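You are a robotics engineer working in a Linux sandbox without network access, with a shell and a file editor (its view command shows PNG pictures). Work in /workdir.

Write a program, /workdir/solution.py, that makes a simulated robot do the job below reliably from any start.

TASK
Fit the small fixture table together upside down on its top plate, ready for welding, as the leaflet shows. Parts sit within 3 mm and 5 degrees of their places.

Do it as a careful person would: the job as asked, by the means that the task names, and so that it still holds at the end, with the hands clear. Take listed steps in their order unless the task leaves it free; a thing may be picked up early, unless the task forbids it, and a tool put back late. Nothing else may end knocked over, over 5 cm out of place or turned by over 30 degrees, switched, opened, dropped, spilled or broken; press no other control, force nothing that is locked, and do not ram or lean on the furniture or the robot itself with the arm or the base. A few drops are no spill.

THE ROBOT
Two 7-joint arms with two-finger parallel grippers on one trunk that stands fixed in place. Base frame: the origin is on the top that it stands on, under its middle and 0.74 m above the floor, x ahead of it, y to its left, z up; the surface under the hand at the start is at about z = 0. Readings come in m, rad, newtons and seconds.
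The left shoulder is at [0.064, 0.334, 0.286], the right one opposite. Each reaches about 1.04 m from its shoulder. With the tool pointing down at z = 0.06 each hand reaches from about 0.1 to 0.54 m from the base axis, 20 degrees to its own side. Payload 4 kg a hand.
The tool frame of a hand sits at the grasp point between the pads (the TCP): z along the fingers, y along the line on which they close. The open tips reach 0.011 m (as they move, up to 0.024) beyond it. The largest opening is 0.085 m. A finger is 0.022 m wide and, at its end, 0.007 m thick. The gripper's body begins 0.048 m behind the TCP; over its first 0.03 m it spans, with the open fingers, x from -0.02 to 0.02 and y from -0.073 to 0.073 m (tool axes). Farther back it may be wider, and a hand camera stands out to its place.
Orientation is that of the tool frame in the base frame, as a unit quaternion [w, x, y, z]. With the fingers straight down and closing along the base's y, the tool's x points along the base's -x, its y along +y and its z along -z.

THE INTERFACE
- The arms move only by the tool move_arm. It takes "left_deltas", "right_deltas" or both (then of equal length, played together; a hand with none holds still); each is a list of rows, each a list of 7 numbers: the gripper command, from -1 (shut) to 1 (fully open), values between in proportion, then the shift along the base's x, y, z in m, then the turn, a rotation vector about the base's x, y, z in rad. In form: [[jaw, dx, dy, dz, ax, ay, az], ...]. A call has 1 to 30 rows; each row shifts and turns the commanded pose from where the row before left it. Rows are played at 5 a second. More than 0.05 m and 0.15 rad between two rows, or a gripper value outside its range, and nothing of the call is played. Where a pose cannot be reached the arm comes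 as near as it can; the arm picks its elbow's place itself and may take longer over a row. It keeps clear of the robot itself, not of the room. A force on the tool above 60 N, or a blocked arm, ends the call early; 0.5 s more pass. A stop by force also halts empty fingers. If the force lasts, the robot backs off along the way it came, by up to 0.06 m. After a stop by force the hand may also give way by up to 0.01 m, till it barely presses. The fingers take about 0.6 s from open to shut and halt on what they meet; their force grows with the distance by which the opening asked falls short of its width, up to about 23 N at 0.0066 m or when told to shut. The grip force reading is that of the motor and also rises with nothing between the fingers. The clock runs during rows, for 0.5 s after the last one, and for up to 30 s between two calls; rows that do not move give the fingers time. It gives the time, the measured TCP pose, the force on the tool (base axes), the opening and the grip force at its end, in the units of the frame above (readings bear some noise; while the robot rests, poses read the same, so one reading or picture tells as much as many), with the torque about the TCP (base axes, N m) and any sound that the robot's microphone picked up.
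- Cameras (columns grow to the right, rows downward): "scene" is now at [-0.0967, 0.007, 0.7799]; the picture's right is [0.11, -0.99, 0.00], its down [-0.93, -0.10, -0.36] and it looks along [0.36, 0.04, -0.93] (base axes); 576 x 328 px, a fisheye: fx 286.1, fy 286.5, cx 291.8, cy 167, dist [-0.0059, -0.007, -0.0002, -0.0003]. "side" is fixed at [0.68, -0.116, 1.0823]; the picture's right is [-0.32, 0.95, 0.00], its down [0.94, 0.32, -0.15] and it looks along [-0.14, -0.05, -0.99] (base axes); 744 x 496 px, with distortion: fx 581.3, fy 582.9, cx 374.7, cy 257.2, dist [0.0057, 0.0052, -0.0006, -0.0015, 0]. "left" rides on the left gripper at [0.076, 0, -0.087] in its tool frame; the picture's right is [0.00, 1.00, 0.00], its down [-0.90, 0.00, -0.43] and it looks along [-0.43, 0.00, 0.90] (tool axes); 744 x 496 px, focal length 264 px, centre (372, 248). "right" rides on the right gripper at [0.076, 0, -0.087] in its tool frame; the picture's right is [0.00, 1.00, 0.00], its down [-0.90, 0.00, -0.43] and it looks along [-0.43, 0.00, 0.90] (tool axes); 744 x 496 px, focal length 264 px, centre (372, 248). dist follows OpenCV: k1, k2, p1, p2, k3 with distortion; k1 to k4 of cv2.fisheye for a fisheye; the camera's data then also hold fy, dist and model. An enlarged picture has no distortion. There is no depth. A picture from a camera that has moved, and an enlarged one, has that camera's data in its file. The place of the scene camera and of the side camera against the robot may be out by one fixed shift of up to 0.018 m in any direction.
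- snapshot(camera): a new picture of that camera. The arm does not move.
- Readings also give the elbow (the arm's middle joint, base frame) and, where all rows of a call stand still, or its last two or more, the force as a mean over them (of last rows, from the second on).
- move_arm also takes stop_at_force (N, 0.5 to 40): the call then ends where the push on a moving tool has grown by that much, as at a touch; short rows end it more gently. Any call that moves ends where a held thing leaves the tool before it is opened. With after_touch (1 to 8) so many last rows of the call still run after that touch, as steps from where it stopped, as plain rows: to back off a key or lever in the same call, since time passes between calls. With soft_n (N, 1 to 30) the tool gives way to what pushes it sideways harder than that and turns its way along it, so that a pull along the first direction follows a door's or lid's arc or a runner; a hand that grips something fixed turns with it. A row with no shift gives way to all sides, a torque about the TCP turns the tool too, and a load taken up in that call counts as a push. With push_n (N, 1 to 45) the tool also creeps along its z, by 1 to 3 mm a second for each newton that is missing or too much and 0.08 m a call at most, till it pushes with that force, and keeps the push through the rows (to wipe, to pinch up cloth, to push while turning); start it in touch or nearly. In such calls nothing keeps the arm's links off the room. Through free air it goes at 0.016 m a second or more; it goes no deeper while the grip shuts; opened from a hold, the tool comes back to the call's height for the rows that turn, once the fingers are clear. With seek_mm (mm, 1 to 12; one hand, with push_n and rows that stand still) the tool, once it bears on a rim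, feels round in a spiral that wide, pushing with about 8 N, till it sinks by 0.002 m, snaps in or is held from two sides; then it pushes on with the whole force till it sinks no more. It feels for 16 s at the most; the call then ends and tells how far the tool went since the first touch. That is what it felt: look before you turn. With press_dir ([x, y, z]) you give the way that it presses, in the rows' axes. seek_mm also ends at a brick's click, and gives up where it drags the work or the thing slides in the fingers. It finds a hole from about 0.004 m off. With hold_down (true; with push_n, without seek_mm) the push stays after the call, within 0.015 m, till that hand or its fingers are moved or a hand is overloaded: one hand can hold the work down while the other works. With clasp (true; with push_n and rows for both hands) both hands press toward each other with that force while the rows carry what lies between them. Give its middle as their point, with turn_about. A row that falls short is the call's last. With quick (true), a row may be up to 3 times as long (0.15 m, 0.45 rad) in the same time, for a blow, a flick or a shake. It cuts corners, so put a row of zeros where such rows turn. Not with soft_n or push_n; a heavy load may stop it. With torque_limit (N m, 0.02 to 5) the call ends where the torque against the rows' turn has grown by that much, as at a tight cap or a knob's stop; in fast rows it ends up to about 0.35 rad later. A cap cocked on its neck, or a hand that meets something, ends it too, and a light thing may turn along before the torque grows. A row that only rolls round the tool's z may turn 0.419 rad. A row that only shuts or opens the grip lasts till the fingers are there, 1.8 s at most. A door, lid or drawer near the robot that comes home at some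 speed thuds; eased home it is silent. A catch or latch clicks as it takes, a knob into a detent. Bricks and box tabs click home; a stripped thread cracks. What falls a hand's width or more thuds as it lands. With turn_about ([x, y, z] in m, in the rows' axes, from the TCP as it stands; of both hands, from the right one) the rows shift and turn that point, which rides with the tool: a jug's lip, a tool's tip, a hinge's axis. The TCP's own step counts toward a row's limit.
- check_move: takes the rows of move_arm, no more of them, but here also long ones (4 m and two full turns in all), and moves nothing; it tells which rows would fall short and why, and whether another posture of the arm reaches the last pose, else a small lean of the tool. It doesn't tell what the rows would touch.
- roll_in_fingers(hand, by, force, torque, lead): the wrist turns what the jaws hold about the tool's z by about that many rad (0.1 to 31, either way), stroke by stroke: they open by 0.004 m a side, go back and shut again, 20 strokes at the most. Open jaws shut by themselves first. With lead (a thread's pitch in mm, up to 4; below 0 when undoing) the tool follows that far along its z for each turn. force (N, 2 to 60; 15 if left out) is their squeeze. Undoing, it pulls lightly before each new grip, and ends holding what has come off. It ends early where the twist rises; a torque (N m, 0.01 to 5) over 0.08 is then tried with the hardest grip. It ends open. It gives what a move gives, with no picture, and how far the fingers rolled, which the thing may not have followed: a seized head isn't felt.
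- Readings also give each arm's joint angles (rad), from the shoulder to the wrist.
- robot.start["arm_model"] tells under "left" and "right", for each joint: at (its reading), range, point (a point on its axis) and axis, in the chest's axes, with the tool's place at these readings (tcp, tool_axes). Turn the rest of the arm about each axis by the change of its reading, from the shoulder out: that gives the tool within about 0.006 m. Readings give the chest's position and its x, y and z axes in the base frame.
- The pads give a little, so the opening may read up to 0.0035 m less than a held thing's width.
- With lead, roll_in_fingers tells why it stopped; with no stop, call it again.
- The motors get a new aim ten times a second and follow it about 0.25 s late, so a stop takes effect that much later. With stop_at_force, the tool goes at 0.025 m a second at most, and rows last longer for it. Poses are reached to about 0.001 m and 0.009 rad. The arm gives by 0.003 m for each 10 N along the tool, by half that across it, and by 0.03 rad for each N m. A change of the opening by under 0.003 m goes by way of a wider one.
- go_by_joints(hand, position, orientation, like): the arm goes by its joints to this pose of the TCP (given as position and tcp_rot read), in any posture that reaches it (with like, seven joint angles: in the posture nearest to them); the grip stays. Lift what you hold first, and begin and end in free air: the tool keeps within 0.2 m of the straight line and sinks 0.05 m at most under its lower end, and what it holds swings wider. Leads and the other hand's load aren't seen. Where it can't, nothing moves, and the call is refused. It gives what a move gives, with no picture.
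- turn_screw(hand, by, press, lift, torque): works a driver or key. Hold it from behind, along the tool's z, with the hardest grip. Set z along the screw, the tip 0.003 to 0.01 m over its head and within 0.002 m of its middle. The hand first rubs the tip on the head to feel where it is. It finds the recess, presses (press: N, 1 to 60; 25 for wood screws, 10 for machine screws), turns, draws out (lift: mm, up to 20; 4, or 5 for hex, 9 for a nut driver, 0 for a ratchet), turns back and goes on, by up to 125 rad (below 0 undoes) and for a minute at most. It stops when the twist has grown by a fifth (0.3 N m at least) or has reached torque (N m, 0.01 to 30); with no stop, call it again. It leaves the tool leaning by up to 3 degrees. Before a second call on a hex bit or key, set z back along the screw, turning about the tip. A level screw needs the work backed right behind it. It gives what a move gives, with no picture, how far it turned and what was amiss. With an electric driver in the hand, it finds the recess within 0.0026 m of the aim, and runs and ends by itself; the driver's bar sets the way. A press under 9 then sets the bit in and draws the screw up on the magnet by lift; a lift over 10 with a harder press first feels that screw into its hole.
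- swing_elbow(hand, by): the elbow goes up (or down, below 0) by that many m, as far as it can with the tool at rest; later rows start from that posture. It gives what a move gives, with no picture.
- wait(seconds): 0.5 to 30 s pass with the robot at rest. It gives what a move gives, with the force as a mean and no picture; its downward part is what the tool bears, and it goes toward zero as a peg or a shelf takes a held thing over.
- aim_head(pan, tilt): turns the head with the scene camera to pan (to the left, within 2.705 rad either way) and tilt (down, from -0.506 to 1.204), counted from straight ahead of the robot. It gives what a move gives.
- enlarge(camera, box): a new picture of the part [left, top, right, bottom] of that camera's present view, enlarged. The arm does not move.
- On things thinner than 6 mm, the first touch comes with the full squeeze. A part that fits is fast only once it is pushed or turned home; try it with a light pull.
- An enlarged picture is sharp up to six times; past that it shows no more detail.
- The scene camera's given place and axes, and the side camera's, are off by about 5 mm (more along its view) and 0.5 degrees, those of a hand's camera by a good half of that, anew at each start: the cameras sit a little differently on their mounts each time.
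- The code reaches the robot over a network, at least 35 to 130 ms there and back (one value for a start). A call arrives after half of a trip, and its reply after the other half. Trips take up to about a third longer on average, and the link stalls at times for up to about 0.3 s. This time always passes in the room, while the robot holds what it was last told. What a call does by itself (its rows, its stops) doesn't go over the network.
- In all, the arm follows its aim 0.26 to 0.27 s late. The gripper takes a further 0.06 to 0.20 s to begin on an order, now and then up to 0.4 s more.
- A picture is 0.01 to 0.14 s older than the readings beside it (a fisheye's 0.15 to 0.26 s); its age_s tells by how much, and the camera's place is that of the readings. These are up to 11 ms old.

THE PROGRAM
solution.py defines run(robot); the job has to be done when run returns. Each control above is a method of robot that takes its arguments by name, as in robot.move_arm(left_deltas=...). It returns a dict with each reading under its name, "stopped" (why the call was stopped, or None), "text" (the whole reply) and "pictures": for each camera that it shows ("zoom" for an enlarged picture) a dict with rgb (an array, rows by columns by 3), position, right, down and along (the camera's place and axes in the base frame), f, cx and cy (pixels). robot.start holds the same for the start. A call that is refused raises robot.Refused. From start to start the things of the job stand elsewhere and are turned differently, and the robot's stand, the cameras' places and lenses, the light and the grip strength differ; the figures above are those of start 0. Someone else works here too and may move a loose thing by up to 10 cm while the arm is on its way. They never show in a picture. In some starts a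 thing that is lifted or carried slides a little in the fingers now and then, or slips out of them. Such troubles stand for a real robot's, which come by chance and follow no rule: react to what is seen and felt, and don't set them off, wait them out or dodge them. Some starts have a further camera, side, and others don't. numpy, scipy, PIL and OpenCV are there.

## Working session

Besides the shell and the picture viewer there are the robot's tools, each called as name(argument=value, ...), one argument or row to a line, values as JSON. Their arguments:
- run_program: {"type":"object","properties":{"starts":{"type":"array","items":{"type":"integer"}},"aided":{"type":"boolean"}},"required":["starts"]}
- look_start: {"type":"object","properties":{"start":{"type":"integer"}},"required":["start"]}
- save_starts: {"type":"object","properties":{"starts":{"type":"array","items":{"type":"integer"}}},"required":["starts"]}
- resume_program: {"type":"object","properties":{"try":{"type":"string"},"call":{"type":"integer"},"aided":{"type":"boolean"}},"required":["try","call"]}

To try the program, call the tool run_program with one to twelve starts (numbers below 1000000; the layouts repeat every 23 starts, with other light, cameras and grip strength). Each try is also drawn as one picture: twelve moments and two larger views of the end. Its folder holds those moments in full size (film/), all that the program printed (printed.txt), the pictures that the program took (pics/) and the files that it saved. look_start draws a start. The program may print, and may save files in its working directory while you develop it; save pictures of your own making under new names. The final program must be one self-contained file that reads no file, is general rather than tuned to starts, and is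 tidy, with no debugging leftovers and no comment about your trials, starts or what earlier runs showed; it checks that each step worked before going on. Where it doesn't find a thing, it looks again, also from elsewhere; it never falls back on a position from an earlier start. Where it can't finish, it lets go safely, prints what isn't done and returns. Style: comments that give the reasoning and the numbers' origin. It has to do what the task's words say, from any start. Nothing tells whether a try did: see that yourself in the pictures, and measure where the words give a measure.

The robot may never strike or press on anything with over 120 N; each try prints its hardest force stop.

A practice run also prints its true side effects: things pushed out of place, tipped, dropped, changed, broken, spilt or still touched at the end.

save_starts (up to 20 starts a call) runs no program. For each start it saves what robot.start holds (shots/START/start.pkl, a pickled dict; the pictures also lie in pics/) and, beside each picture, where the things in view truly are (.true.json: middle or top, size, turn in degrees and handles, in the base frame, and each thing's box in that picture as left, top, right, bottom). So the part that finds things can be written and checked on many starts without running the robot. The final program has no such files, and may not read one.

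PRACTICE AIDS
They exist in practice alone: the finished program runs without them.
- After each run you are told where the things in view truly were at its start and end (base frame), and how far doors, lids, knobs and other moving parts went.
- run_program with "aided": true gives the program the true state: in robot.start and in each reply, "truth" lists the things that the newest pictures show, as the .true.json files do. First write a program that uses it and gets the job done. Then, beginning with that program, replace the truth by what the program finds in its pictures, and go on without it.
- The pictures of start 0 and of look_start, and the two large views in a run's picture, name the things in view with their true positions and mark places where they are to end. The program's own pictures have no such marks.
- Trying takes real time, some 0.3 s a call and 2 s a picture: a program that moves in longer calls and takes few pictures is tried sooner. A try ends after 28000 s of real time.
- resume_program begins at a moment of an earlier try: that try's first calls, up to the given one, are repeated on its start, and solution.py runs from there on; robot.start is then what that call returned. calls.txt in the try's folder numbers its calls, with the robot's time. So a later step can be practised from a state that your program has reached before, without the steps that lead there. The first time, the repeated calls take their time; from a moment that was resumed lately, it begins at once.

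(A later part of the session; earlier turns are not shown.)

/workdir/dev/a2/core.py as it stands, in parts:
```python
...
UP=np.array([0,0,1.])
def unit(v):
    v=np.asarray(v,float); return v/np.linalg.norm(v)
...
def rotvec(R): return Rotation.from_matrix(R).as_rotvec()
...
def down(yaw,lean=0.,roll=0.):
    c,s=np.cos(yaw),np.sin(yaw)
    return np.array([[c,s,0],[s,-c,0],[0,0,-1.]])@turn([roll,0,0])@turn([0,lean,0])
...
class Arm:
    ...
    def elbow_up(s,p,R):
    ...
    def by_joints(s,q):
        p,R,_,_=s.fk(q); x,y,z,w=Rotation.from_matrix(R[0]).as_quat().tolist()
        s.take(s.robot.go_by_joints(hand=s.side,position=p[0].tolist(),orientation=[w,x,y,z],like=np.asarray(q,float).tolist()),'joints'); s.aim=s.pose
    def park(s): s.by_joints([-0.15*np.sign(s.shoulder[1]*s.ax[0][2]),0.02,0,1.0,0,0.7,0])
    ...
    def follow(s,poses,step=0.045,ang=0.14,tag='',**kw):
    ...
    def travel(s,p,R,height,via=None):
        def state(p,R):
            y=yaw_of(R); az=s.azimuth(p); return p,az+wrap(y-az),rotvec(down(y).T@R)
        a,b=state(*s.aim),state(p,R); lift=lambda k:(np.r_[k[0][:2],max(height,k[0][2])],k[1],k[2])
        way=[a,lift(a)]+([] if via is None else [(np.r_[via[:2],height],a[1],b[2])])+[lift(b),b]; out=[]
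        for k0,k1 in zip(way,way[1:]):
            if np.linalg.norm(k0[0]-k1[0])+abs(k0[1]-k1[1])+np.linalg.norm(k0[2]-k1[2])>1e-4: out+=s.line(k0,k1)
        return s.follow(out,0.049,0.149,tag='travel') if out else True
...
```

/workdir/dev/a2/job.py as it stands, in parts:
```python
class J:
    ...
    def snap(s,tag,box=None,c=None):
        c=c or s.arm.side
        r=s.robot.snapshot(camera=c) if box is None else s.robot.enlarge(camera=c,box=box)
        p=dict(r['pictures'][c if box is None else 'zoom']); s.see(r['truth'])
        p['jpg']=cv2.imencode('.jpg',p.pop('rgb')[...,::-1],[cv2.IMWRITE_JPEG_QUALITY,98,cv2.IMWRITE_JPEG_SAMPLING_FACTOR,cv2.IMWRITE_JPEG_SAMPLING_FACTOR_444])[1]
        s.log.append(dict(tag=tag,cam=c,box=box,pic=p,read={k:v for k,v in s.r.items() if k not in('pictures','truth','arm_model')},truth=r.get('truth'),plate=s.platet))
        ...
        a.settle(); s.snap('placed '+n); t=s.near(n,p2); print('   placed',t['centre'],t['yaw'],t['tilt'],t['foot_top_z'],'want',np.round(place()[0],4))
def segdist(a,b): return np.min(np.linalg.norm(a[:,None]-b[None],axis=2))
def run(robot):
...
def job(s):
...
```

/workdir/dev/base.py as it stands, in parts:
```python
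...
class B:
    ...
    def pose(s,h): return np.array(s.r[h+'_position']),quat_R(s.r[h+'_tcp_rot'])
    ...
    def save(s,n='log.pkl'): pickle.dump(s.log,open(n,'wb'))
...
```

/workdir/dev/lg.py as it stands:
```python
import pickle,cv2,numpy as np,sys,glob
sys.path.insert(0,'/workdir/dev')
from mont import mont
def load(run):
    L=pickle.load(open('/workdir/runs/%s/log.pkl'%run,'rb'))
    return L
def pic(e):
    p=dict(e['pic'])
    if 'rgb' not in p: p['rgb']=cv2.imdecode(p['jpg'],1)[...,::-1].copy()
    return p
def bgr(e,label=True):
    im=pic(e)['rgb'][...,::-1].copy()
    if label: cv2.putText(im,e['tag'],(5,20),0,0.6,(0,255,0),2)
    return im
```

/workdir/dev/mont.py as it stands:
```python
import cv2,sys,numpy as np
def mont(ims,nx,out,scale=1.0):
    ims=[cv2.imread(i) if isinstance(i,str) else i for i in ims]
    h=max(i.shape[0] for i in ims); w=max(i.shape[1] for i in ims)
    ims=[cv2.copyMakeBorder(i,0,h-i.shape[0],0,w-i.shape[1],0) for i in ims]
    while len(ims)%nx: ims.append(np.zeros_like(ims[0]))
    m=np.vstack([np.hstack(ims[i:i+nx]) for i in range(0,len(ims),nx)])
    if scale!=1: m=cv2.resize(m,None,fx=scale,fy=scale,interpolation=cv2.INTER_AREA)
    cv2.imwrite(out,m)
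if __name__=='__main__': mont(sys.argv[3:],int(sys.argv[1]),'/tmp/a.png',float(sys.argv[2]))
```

View /tmp/a.png

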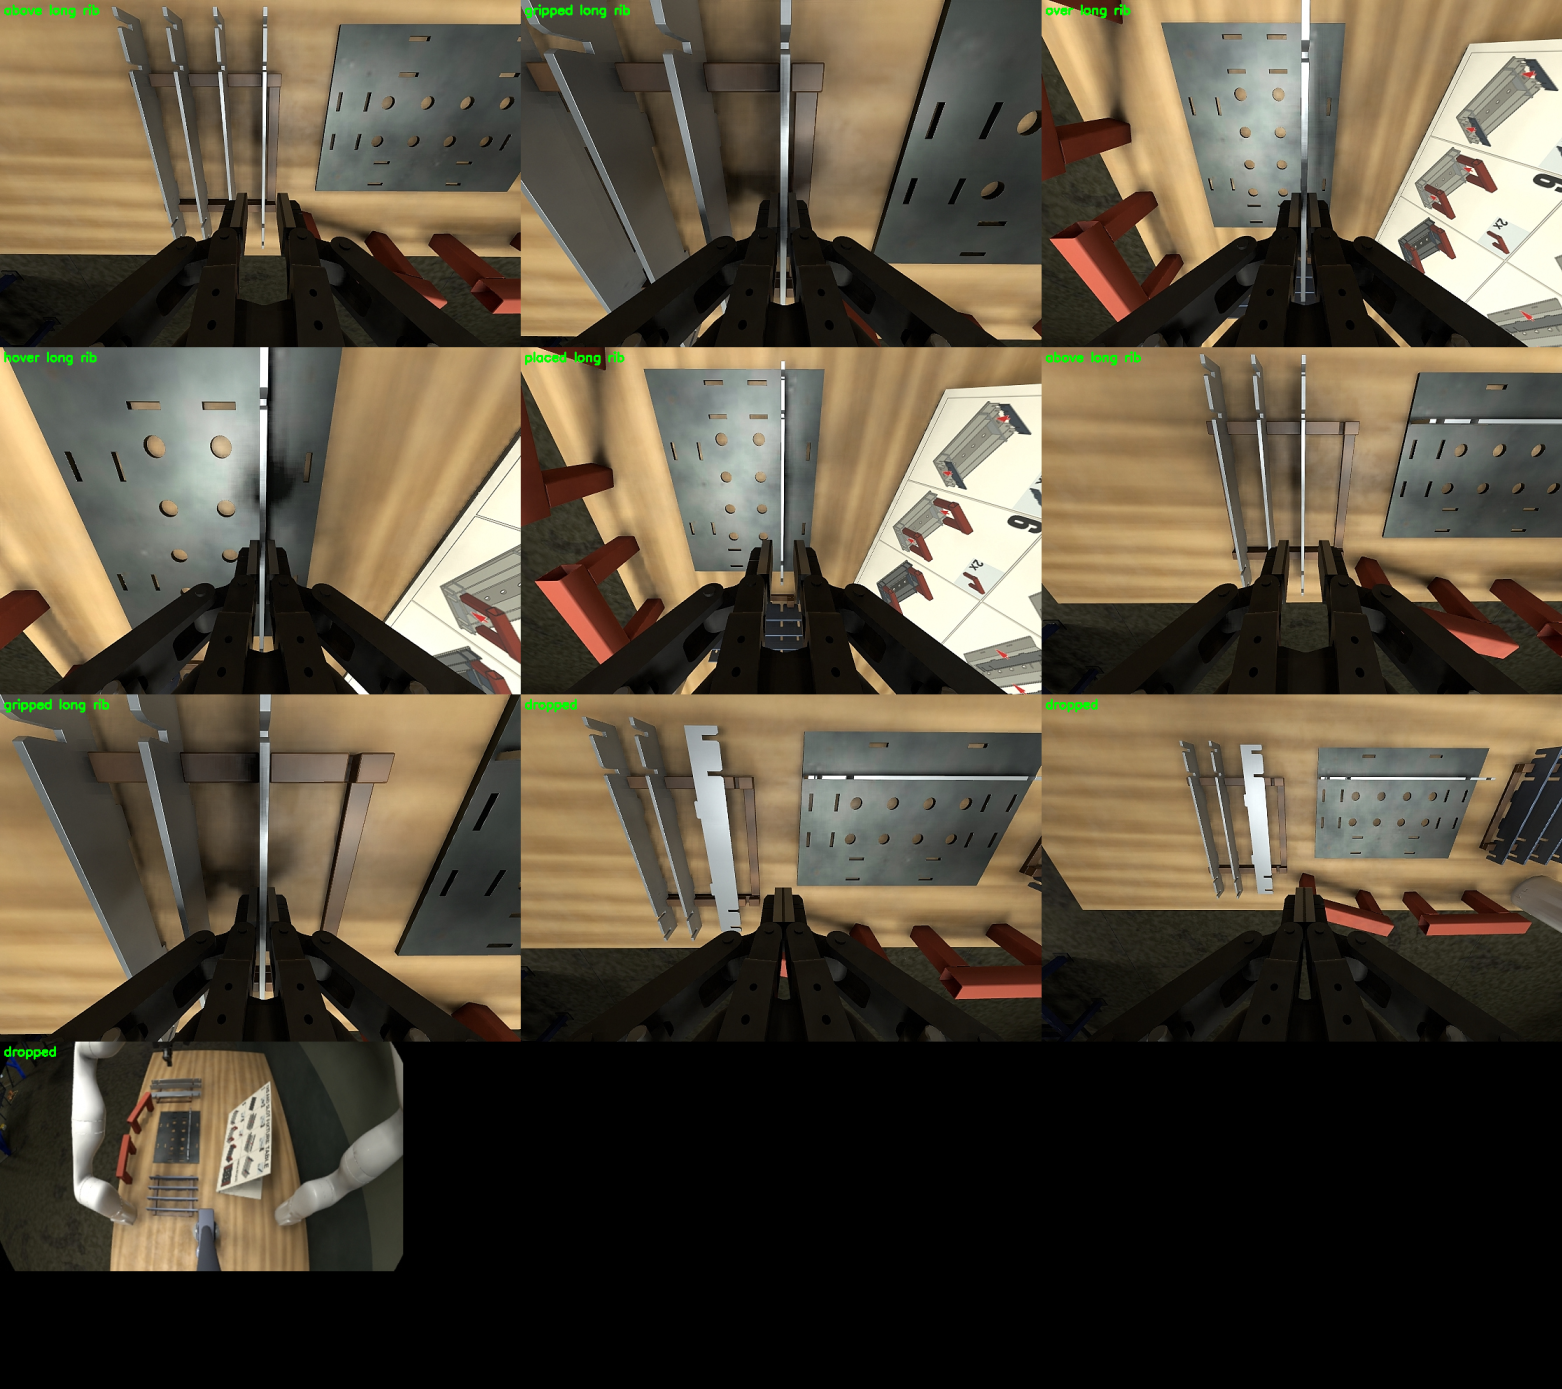

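```bash
cd /workdir/dev && cat > a2/e1.py <<'EOF'
def run(robot):
    rec=[]
    A={h:Arm(robot,h,lambda *a:None) for h in('left','right')}
    for h in A: A[h].park()
    a=A['left']; C=np.array([0.45,0.135,0]); a.by_joints(a.elbow_up(C+0.25*UP,down(0))); rng=np.random.default_rng(0)
    for i in range(24):
        p=C+[rng.uniform(-0.14,0.14),rng.uniform(-0.07,0.09),rng.uniform(0.17,0.22)]; R=down(rng.choice([0,-np.pi/2]))
        a.travel(p,R,0.1); e=[np.r_[a.pose[0]-p,rotvec(a.pose[1]@R.T)]]
        for k in range(2): a.follow([a.aim]); e.append(np.r_[a.pose[0]-p,rotvec(a.pose[1]@R.T)])
        p=p-0.03*UP; a.follow([(p,R)],step=0.005); e.append(np.r_[a.pose[0]-p,rotvec(a.pose[1]@R.T)])
        rec.append(e)
    np.save('e.npy',np.array(rec))
EOF
cat a2/core.py a2/e1.py > ../solution.py
```

```text
(no output)
```

run_program(
  starts=[4,9],
  aided=true,
)

```text
start 4: the program ran to its end; ended at 160 s after 99 calls; force stops 0; side effects: none; picture: runs/014_start4/film.png
truly, at the start (base frame, m): long rib middle [0.817, 0.175, 0.024], turned -90.0 degrees; short rib middle [0.217, 0.135, 0.024], turned -90.0 degrees; long rib middle [0.772, 0.175, 0.024], turned -90.0 degrees; short rib middle [0.172, 0.135, 0.024], turned -90.0 degrees; long rib middle [0.728, 0.175, 0.024], turned -90.0 degrees; short rib middle [0.127, 0.135, 0.024], turned -90.0 degrees; long rib middle [0.683, 0.175, 0.024], turned -90.0 degrees; short rib middle [0.083, 0.135, 0.024], turned -90.0 degrees; red leg frame middle [0.503, 0.317, 0.058], turned 178.0 degrees; red leg frame middle [0.226, 0.281, 0.058], turned 174.0 degrees; leaflet middle [0.452, -0.182, 0.133], turned -169.0 degrees; slotted top plate middle [0.45, 0.135, 0.003], turned -180.0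 degrees
truly, at the end (base frame, m): long rib middle [0.817, 0.175, 0.024], turned -90.0 degrees; short rib middle [0.217, 0.135, 0.024], turned -90.0 degrees; long rib middle [0.772, 0.175, 0.024], turned -90.0 degrees; short rib middle [0.172, 0.135, 0.024], turned -90.0 degrees; long rib middle [0.728, 0.175, 0.024], turned -90.0 degrees; short rib middle [0.127, 0.135, 0.024], turned -90.0 degrees; long rib middle [0.683, 0.175, 0.024], turned -90.0 degrees; short rib middle [0.083, 0.135, 0.024], turned -90.0 degrees; red leg frame middle [0.503, 0.317, 0.058], turned 178.0 degrees; red leg frame middle [0.226, 0.281, 0.058], turned 174.0 degrees; slotted top plate middle [0.45, 0.135, 0.003], turned -180.0 degrees; leaflet middle [0.452, -0.182, 0.133], turned -169.0 degrees

start 9: the program ran to its end; ended at 161 s after 99 calls; force stops 0; side effects: none; picture: runs/014_start9/film.png
truly, at the start (base frame, m): long rib middle [0.817, 0.175, 0.024], turned -90.0 degrees; short rib middle [0.217, 0.135, 0.024], turned -90.0 degrees; long rib middle [0.772, 0.175, 0.024], turned -90.0 degrees; short rib middle [0.172, 0.135, 0.024], turned -90.0 degrees; long rib middle [0.727, 0.175, 0.024], turned -90.0 degrees; short rib middle [0.127, 0.135, 0.024], turned -90.0 degrees; long rib middle [0.682, 0.175, 0.024], turned -90.0 degrees; short rib middle [0.082, 0.135, 0.024], turned -90.0 degrees; red leg frame middle [0.55, 0.298, 0.058], turned 171.0 degrees; red leg frame middle [0.24, 0.33, 0.058], turned 169.0 degrees; leaflet middle [0.546, -0.158, 0.133], turned -174.0 degrees; slotted top plate middle [0.45, 0.135, 0.003], turned -180.0 degrees
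truly, at the end (base frame, m): long rib middle [0.817, 0.175, 0.024], turned -90.0 degrees; short rib middle [0.217, 0.135, 0.024], turned -90.0 degrees; long rib middle [0.772, 0.175, 0.024], turned -90.0 degrees; short rib middle [0.172, 0.135, 0.024], turned -90.0 degrees; long rib middle [0.727, 0.175, 0.024], turned -90.0 degrees; short rib middle [0.127, 0.135, 0.024], turned -90.0 degrees; long rib middle [0.682, 0.175, 0.024], turned -90.0 degrees; short rib middle [0.082, 0.135, 0.024], turned -90.0 degrees; red leg frame middle [0.55, 0.298, 0.058], turned 171.0 degrees; red leg frame middle [0.24, 0.33, 0.058], turned 169.0 degrees; slotted top plate middle [0.45, 0.135, 0.003], turned -180.0 degrees; leaflet middle [0.546, -0.158, 0.133], turned -174.0 degrees
```

```bash
cd /workdir; python3 -c "
import numpy as np
np.set_printoptions(precision=1,suppress=True,linewidth=200)
for s in (4,9):
    e=np.load('runs/014_start%d/e.npy'%s)*1e3
    print('mean',e.mean(0),'std',e.std(0),sep='\n')
print(e[:12,:,:3].reshape(12,-1))
import json
for s in range(23):
    t=[t for f in ('scene','side','left','right') for t in (json.load(open('shots/%d/pics/000_%s.true.json'%(s,f)))['things'] if __import__('os').path.exists('shots/%d/pics/000_%s.true.json'%(s,f)) else [])]
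    l=[x for x in t if x['name']=='leaflet'][:1]; fr={tuple(x['centre'][:2])+(x['yaw'],) for x in t if 'frame' in x['name']}
    print(s,[(x['centre'][:2],x['yaw']) for x in l],sorted(fr))
"
```

```text
mean
[[ 0.6 -0.2 -0.5  1.5 -2.7 -3.1]
 [ 0.7 -0.3 -0.6  1.7 -2.4 -3.5]
 [ 0.7 -0.3 -0.5  1.7 -2.4 -3.5]
 [ 0.6 -0.2 -0.8  2.  -1.5 -3.5]]
std
[[0.7 0.8 0.9 3.2 4.1 2.3]
 [0.8 0.9 1.  3.4 3.4 1.7]
 [0.8 0.9 0.9 3.4 3.4 1.7]
 [0.7 0.7 0.8 3.3 3.6 1.7]]
mean
[[ 1.3  0.6 -0.9 -0.8 -0.7  4.2]
 [ 1.2  0.6 -0.9 -0.6 -0.3  4.1]
 [ 1.2  0.6 -0.9 -0.5 -0.3  4.1]
 [ 1.   0.4 -0.9 -0.3  0.   4.2]]
std
[[1.4 1.4 1.6 2.3 3.3 2.2]
 [1.4 1.3 1.6 2.  2.6 2.4]
 [1.4 1.3 1.6 2.1 2.7 2.4]
 [0.7 0.8 1.1 2.1 2.5 2.4]]
[[-0.   1.   0.5  0.1  0.9  0.4  0.1  0.9  0.5  0.4 -0.3 -1. ]
 [ 0.3  2.1 -4.1  0.3  2.  -4.5  0.2  2.  -4.5  0.8 -0.  -1.5]
 [ 3.8  0.8 -3.2  2.9  0.5 -3.2  2.9  0.6 -3.3  0.2  0.3  0.1]
 [-0.7  0.  -1.8 -0.9  0.  -1.9 -0.9  0.  -1.9 -1.   0.1 -1. ]
 [-2.   0.2  0.7 -2.2  0.5  0.7 -2.2  0.5  0.7  0.9  1.4  0.4]
 [ 1.2  0.6  0.7  1.1  0.3  0.4  1.   0.3  0.4  1.   0.7  0.3]
 [ 0.6  0.8  1.   0.8  0.7  0.6  0.7  0.7  0.7  0.1  1.1 -0.2]
 [ 0.8  1.3  0.5  0.9  1.3  0.8  0.9  1.3  0.8  0.7  2.5 -0.4]
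 [ 1.6 -0.4 -0.4  1.3 -0.1  0.1  1.3 -0.1  0.1  0.8  2.1 -0.8]
 [ 1.9  0.8 -0.8  2.3  0.8 -0.8  2.3  0.8 -0.8  1.6 -0.  -0.3]
 [ 0.6 -2.6  1.5  0.4 -2.5  1.2  0.4 -2.5  1.2  1.9 -0.2 -0.6]
 [ 2.3 -0.7 -0.7  2.2 -0.7 -0.8  2.2 -0.7 -0.8  1.9 -0.   0. ]]
0 [([0.294, -0.53], 123.0)] [(0.299, 0.136, 120.0), (0.559, -0.111, 121.0)]
1 [([0.536, -0.139], -176.0)] [(0.238, 0.312, -15.0), (0.545, 0.317, 167.0)]
2 [([0.381, -0.136], 170.0)] [(0.233, 0.323, 161.0), (0.527, 0.341, 163.0)]
3 [([0.477, -0.129], 177.0)] [(0.321, 0.323, 18.0), (0.558, 0.319, 13.0)]
4 [([0.452, -0.182], -169.0)] [(0.226, 0.281, 174.0), (0.503, 0.317, 178.0)]
5 [([0.526, -0.116], -173.0)] [(0.311, 0.312, -29.0), (0.556, 0.289, -12.0)]
6 [([0.492, -0.154], -171.0)] [(0.276, 0.301, -164.0), (0.538, 0.317, 158.0)]
7 [([0.287, 0.526], 31.0)] [(0.543, 0.117, -130.0), (0.755, 0.314, 55.0)]
8 [([0.367, -0.143], 168.0)] [(0.361, 0.29, -172.0), (0.47, 0.356, 178.0)]
9 [([0.546, -0.158], -174.0)] [(0.24, 0.33, 169.0), (0.55, 0.298, 171.0)]
10 [([0.357, -0.174], 169.0)] [(0.284, 0.344, -178.0), (0.547, 0.32, 162.0)]
11 [([0.565, -0.142], -174.0)] [(0.239, 0.303, 13.0), (0.642, 0.19, 89.0)]
12 [([0.559, -0.145], 163.0)] [(0.251, 0.341, -178.0), (0.495, 0.28, 180.0)]
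13 [([0.525, -0.165], 160.0)] [(0.257, 0.32, 173.0), (0.497, 0.33, 16.0)]
14 [([0.578, -0.115], -172.0)] [(0.332, 0.328, 164.0), (0.546, 0.324, 148.0)]
15 [([0.412, -0.189], 174.0)] [(0.281, 0.294, 6.0), (0.494, 0.318, 0.0)]
16 [([0.392, -0.152], -179.0)] [(0.271, 0.329, 23.0), (0.518, 0.284, -177.0)]
17 [([0.401, -0.158], -159.0)] [(0.313, 0.317, -178.0), (0.564, 0.275, 177.0)]
18 [([0.514, -0.188], 178.0)] [(0.239, 0.319, 21.0), (0.516, 0.304, -162.0)]
19 [([0.363, -0.138], 179.0)] [(0.273, 0.301, 172.0), (0.536, 0.32, -164.0)]
20 [([0.349, -0.168], 173.0)] [(0.282, 0.303, 8.0), (0.53, 0.32, -165.0)]
21 [([0.368, -0.094], 177.0)] [(0.306, 0.323, 10.0), (0.529, 0.297, 174.0)]
22 [([0.348, -0.156], -171.0)] [(0.254, 0.248, 89.0), (0.376, 0.327, 31.0)]
```

```bash
cd /workdir && python3 -c "
import sys; sys.path.insert(0,'dev')
from lg import *
for r in ('004_start3','005_start3','006_start3'):
    L=load(r); print(r,[(i,e['tag'],e['cam'],e['box']) for i,e in enumerate(L)])
L=load('006_start3')
mont([cv2.resize(bgr(e),(744,496)) for e in L],4,'/tmp/a.png',0.5)"
```

```text
004_start3 [(0, 'plate', 'left', None), (1, 'plate', 'left', [240, 50, 504, 248]), (2, 'plate', 'left', [240, 248, 504, 446]), (3, 'plate', 'left', [230, 50, 372, 150]), (4, 'plate', 'left', [372, 50, 514, 150]), (5, 'plate', 'left', [230, 150, 372, 250]), (6, 'plate', 'left', [372, 150, 514, 250]), (7, 'long', 'left', None), (8, 'long', 'left', [190, 160, 380, 290]), (9, 'long', 'left', [364, 160, 554, 290]), (10, 's', 'scene', None)]
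005_start3 [(0, 'cal', 'left', None), (1, 'cal', 'left', None), (2, 'cal', 'left', None), (3, 'cal', 'left', None), (4, 'cal', 'left', None), (5, 'cal', 'left', None), (6, 'cal', 'left', None), (7, 'cal', 'left', None), (8, 'small', 'left', None), (9, 'small', 'left', None), (10, 'small', 'left', None), (11, 'small', 'left', None), (12, 'small', 'left', None), (13, 'small', 'left', None), (14, 'above', 'left', None), (15, 'above', 'left', None), (16, 'at', 'left', None), (17, 'grip', 'left', None), (18, 'held', 'left', None), (19, 'held', 'left', [310, 0, 434, 83]), (20, 'held', 'left', [290, 200, 454, 330]), (21, 'held', 'left', None), (22, 'held', 'left', [310, 0, 434, 83]), (23, 'side', 'right', None), (24, 'side', 'side', None)]
006_start3 [(0, 'prof', 'right', None), (1, 'prof', 'right', [375, 253, 507, 341]), (2, 'prof', 'right', [236, 252, 368, 340]), (3, 'prof', 'right', None), (4, 'prof', 'right', [360, 165, 492, 253]), (5, 'shortheld', 'left', None), (6, 'prof', 'right', None), (7, 'prof', 'right', [347, 253, 479, 341]), (8, 'prof', 'right', [264, 252, 396, 340]), (9, 's', 'side', None)]
```

View /tmp/a.png

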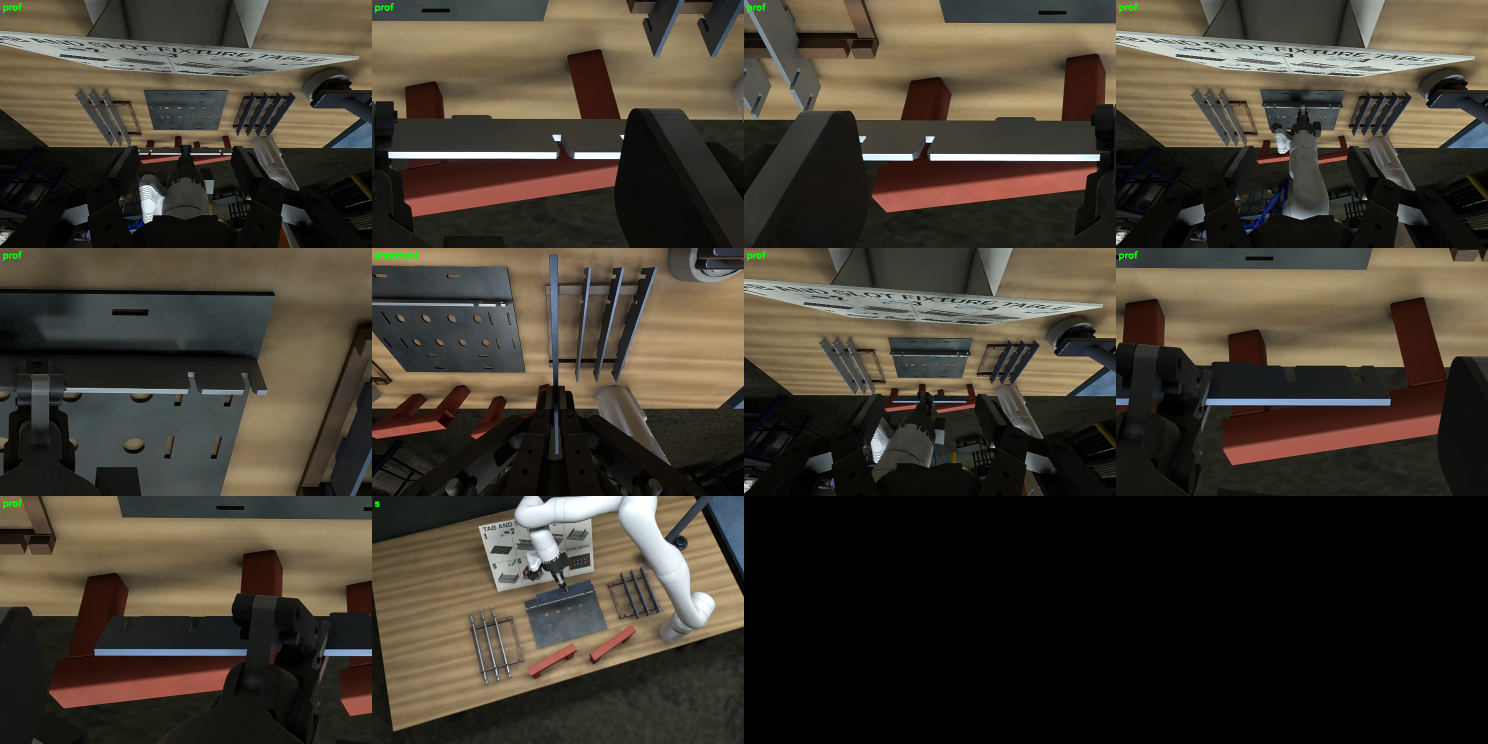

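```bash
cd /workdir/dev && python3 - <<'EOF'
s=open('a2/job.py').read()
s=s[:s.index('def segdist')]+'''
CAM_P=np.array([0.076,0,-0.087]); CAM_R=np.array([[0,1,0],[-0.9028,0,-0.4301],[-0.4301,0,0.9028]]).T
def cam_pose(eye,target,xdir):
    a=unit(np.asarray(target)-eye); d=-np.asarray(xdir,float); d=unit(d-a*(d@a)); r=np.cross(d,a)
    R=np.array([r,d,a]).T@CAM_R.T
    return np.asarray(eye)-R@CAM_P,R
def run(robot):
    s=J(robot); a=s.arm=s.arms['left']; a.jaw=1
    def look(eye,t,x,tag):
        p,R=cam_pose(np.array(eye),t,x); a.travel(p,R,0.22); s.snap(tag); s.snap(tag,[186,124,558,372])
    look([0.717,0.177,0.26],[0.70,0.177,0.02],[1,0,0],'long')
    s.snap('longz',[372,150,558,274]); s.snap('longz',[186,150,372,274])
    look([0.717,0.177,0.30],[0.717,0.177,0.02],[0,-1,0],'long')
    look([0.40,0.135,0.19],[0.217,0.135,0.02],[1,0,0],'short')
    s.snap('shortz',[262,175,482,321])
    look([0.55,0.15,0.24],[0.547,0.32,0.06],[0,-1,0],'frame')
    look([0.55,0.30,0.34],[0.547,0.32,0.06],[0,-1,0],'frame')
    pickle.dump(s.log,open('log.pkl','wb'))
'''
open('a2/e2.py','w').write(s)
EOF
cat a2/core.py a2/e2.py > ../solution.py; tail -3 ../runs/013_start10/calls.txt
```

```text
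55 75.0 s move_arm
56 75.0 s snapshot
57 75.2 s snapshot
```

resume_program(
  try="013_start10",
  call=57,
  aided=true,
)

```text
start 10: the program ran to its end; ended at 94 s after 18 calls; force stops 0; side effects: none; picture: runs/015_start10/film.png
truly, at the start (base frame, m): long rib middle [0.817, 0.175, 0.024], turned -90.0 degrees; short rib middle [0.217, 0.135, 0.024], turned -90.0 degrees; long rib middle [0.772, 0.175, 0.024], turned -90.0 degrees; short rib middle [0.172, 0.135, 0.024], turned -90.0 degrees; long rib middle [0.728, 0.175, 0.024], turned -90.0 degrees; short rib middle [0.127, 0.135, 0.024], turned -90.0 degrees; long rib middle [0.683, 0.175, 0.024], turned -90.0 degrees; short rib middle [0.083, 0.135, 0.024], turned -90.0 degrees; red leg frame middle [0.547, 0.32, 0.058], turned 162.0 degrees; red leg frame middle [0.284, 0.344, 0.058], turned -178.0 degrees; leaflet middle [0.357, -0.174, 0.133], turned 169.0 degrees; slotted top plate middle [0.45, 0.135, 0.003], turned -180.0 degrees
truly, at the end (base frame, m): long rib middle [0.817, 0.175, 0.024], turned -90.0 degrees; short rib middle [0.217, 0.135, 0.024], turned -90.0 degrees; long rib middle [0.772, 0.175, 0.024], turned -90.0 degrees; short rib middle [0.172, 0.135, 0.024], turned -90.0 degrees; long rib middle [0.717, 0.179, 0.02], turned -88.0 degrees; short rib middle [0.127, 0.135, 0.024], turned -90.0 degrees; long rib middle [0.45, 0.079, 0.021], turned 0.0 degrees; short rib middle [0.083, 0.135, 0.024], turned -90.0 degrees; red leg frame middle [0.547, 0.32, 0.058], turned 162.0 degrees; red leg frame middle [0.284, 0.344, 0.058], turned -178.0 degrees; slotted top plate middle [0.45, 0.135, 0.003], turned 180.0 degrees
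```

```bash
cd /workdir && python3 -c "
import sys; sys.path.insert(0,'dev')
from lg import *
L=load('015_start10')
mont([cv2.resize(bgr(e),(744,496)) for e in L],3,'/tmp/a.png',0.7)"
```

```text
(no output)
```

View /tmp/a.png

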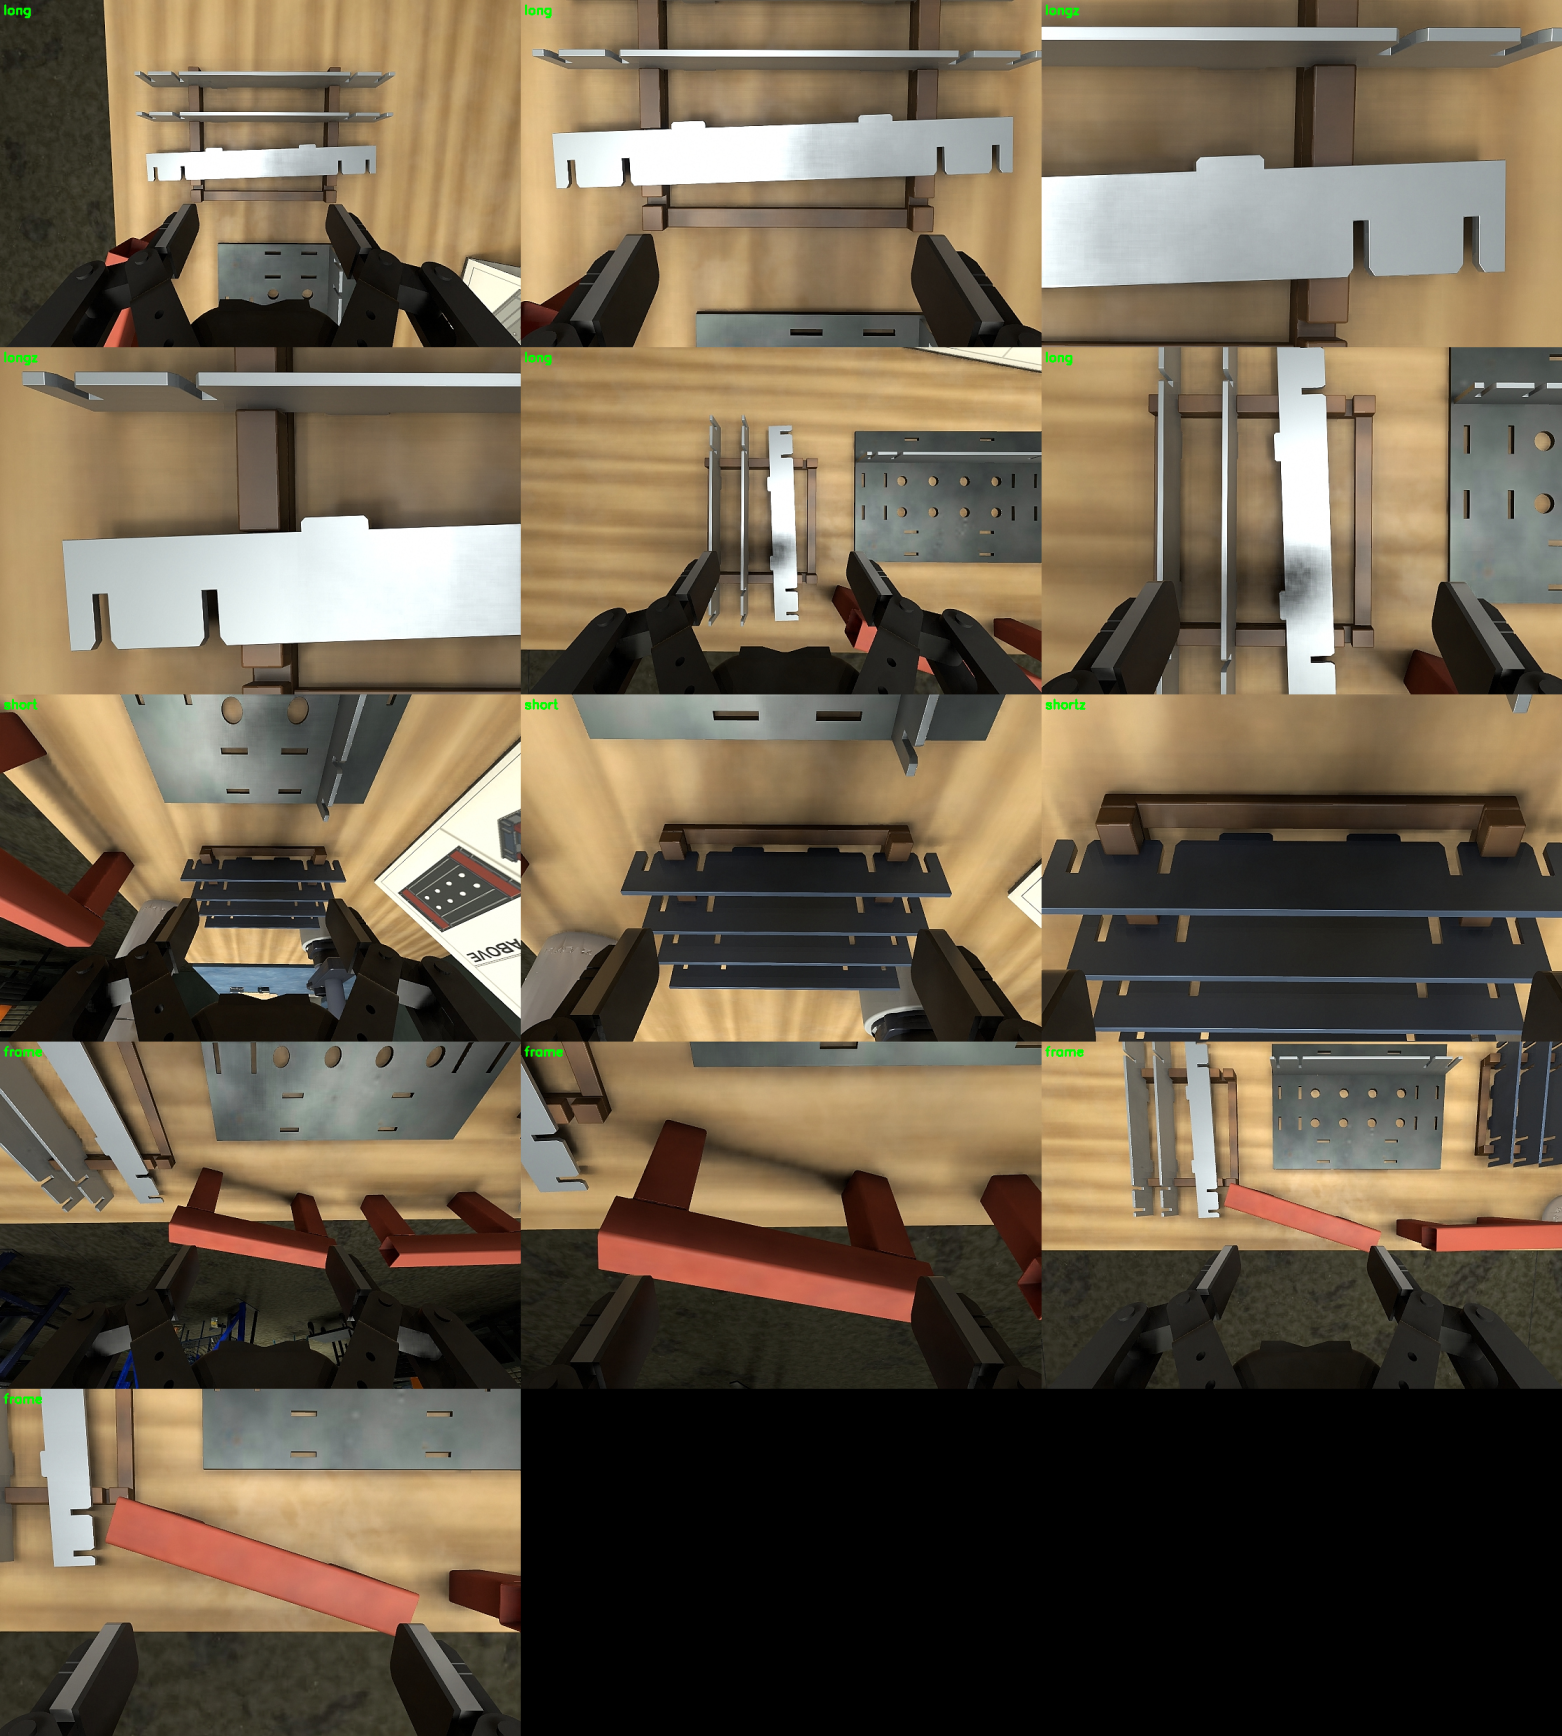

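```bash
cd /workdir; ls; ls dev dev/a2 runs | head -120; wc -l dev/*.py dev/a2/*.py
```

```text
dev
pics
runs
shots
solution.py
start0
dev:
a2
aided1.py
base.py
kin0.py
lg.py
mont.py
pf0.py

dev/a2:
core.py
e1.py
e2.py
job.py

runs:
003_start3
004_start3
005_start3
006_start3
007_start4
008_start4
009_start4
010_start4
011_start4
012_start0
012_start11
012_start7
013_start0
013_start1
013_start10
013_start11
013_start12
013_start2
013_start22
013_start5
013_start6
013_start7
013_start8
013_start9
014_start4
014_start9
015_start10
  156 dev/aided1.py
   40 dev/base.py
   48 dev/kin0.py
   14 dev/lg.py
   10 dev/mont.py
   43 dev/pf0.py
   90 dev/a2/core.py
   12 dev/a2/e1.py
  118 dev/a2/e2.py
  134 dev/a2/job.py
  665 total
```

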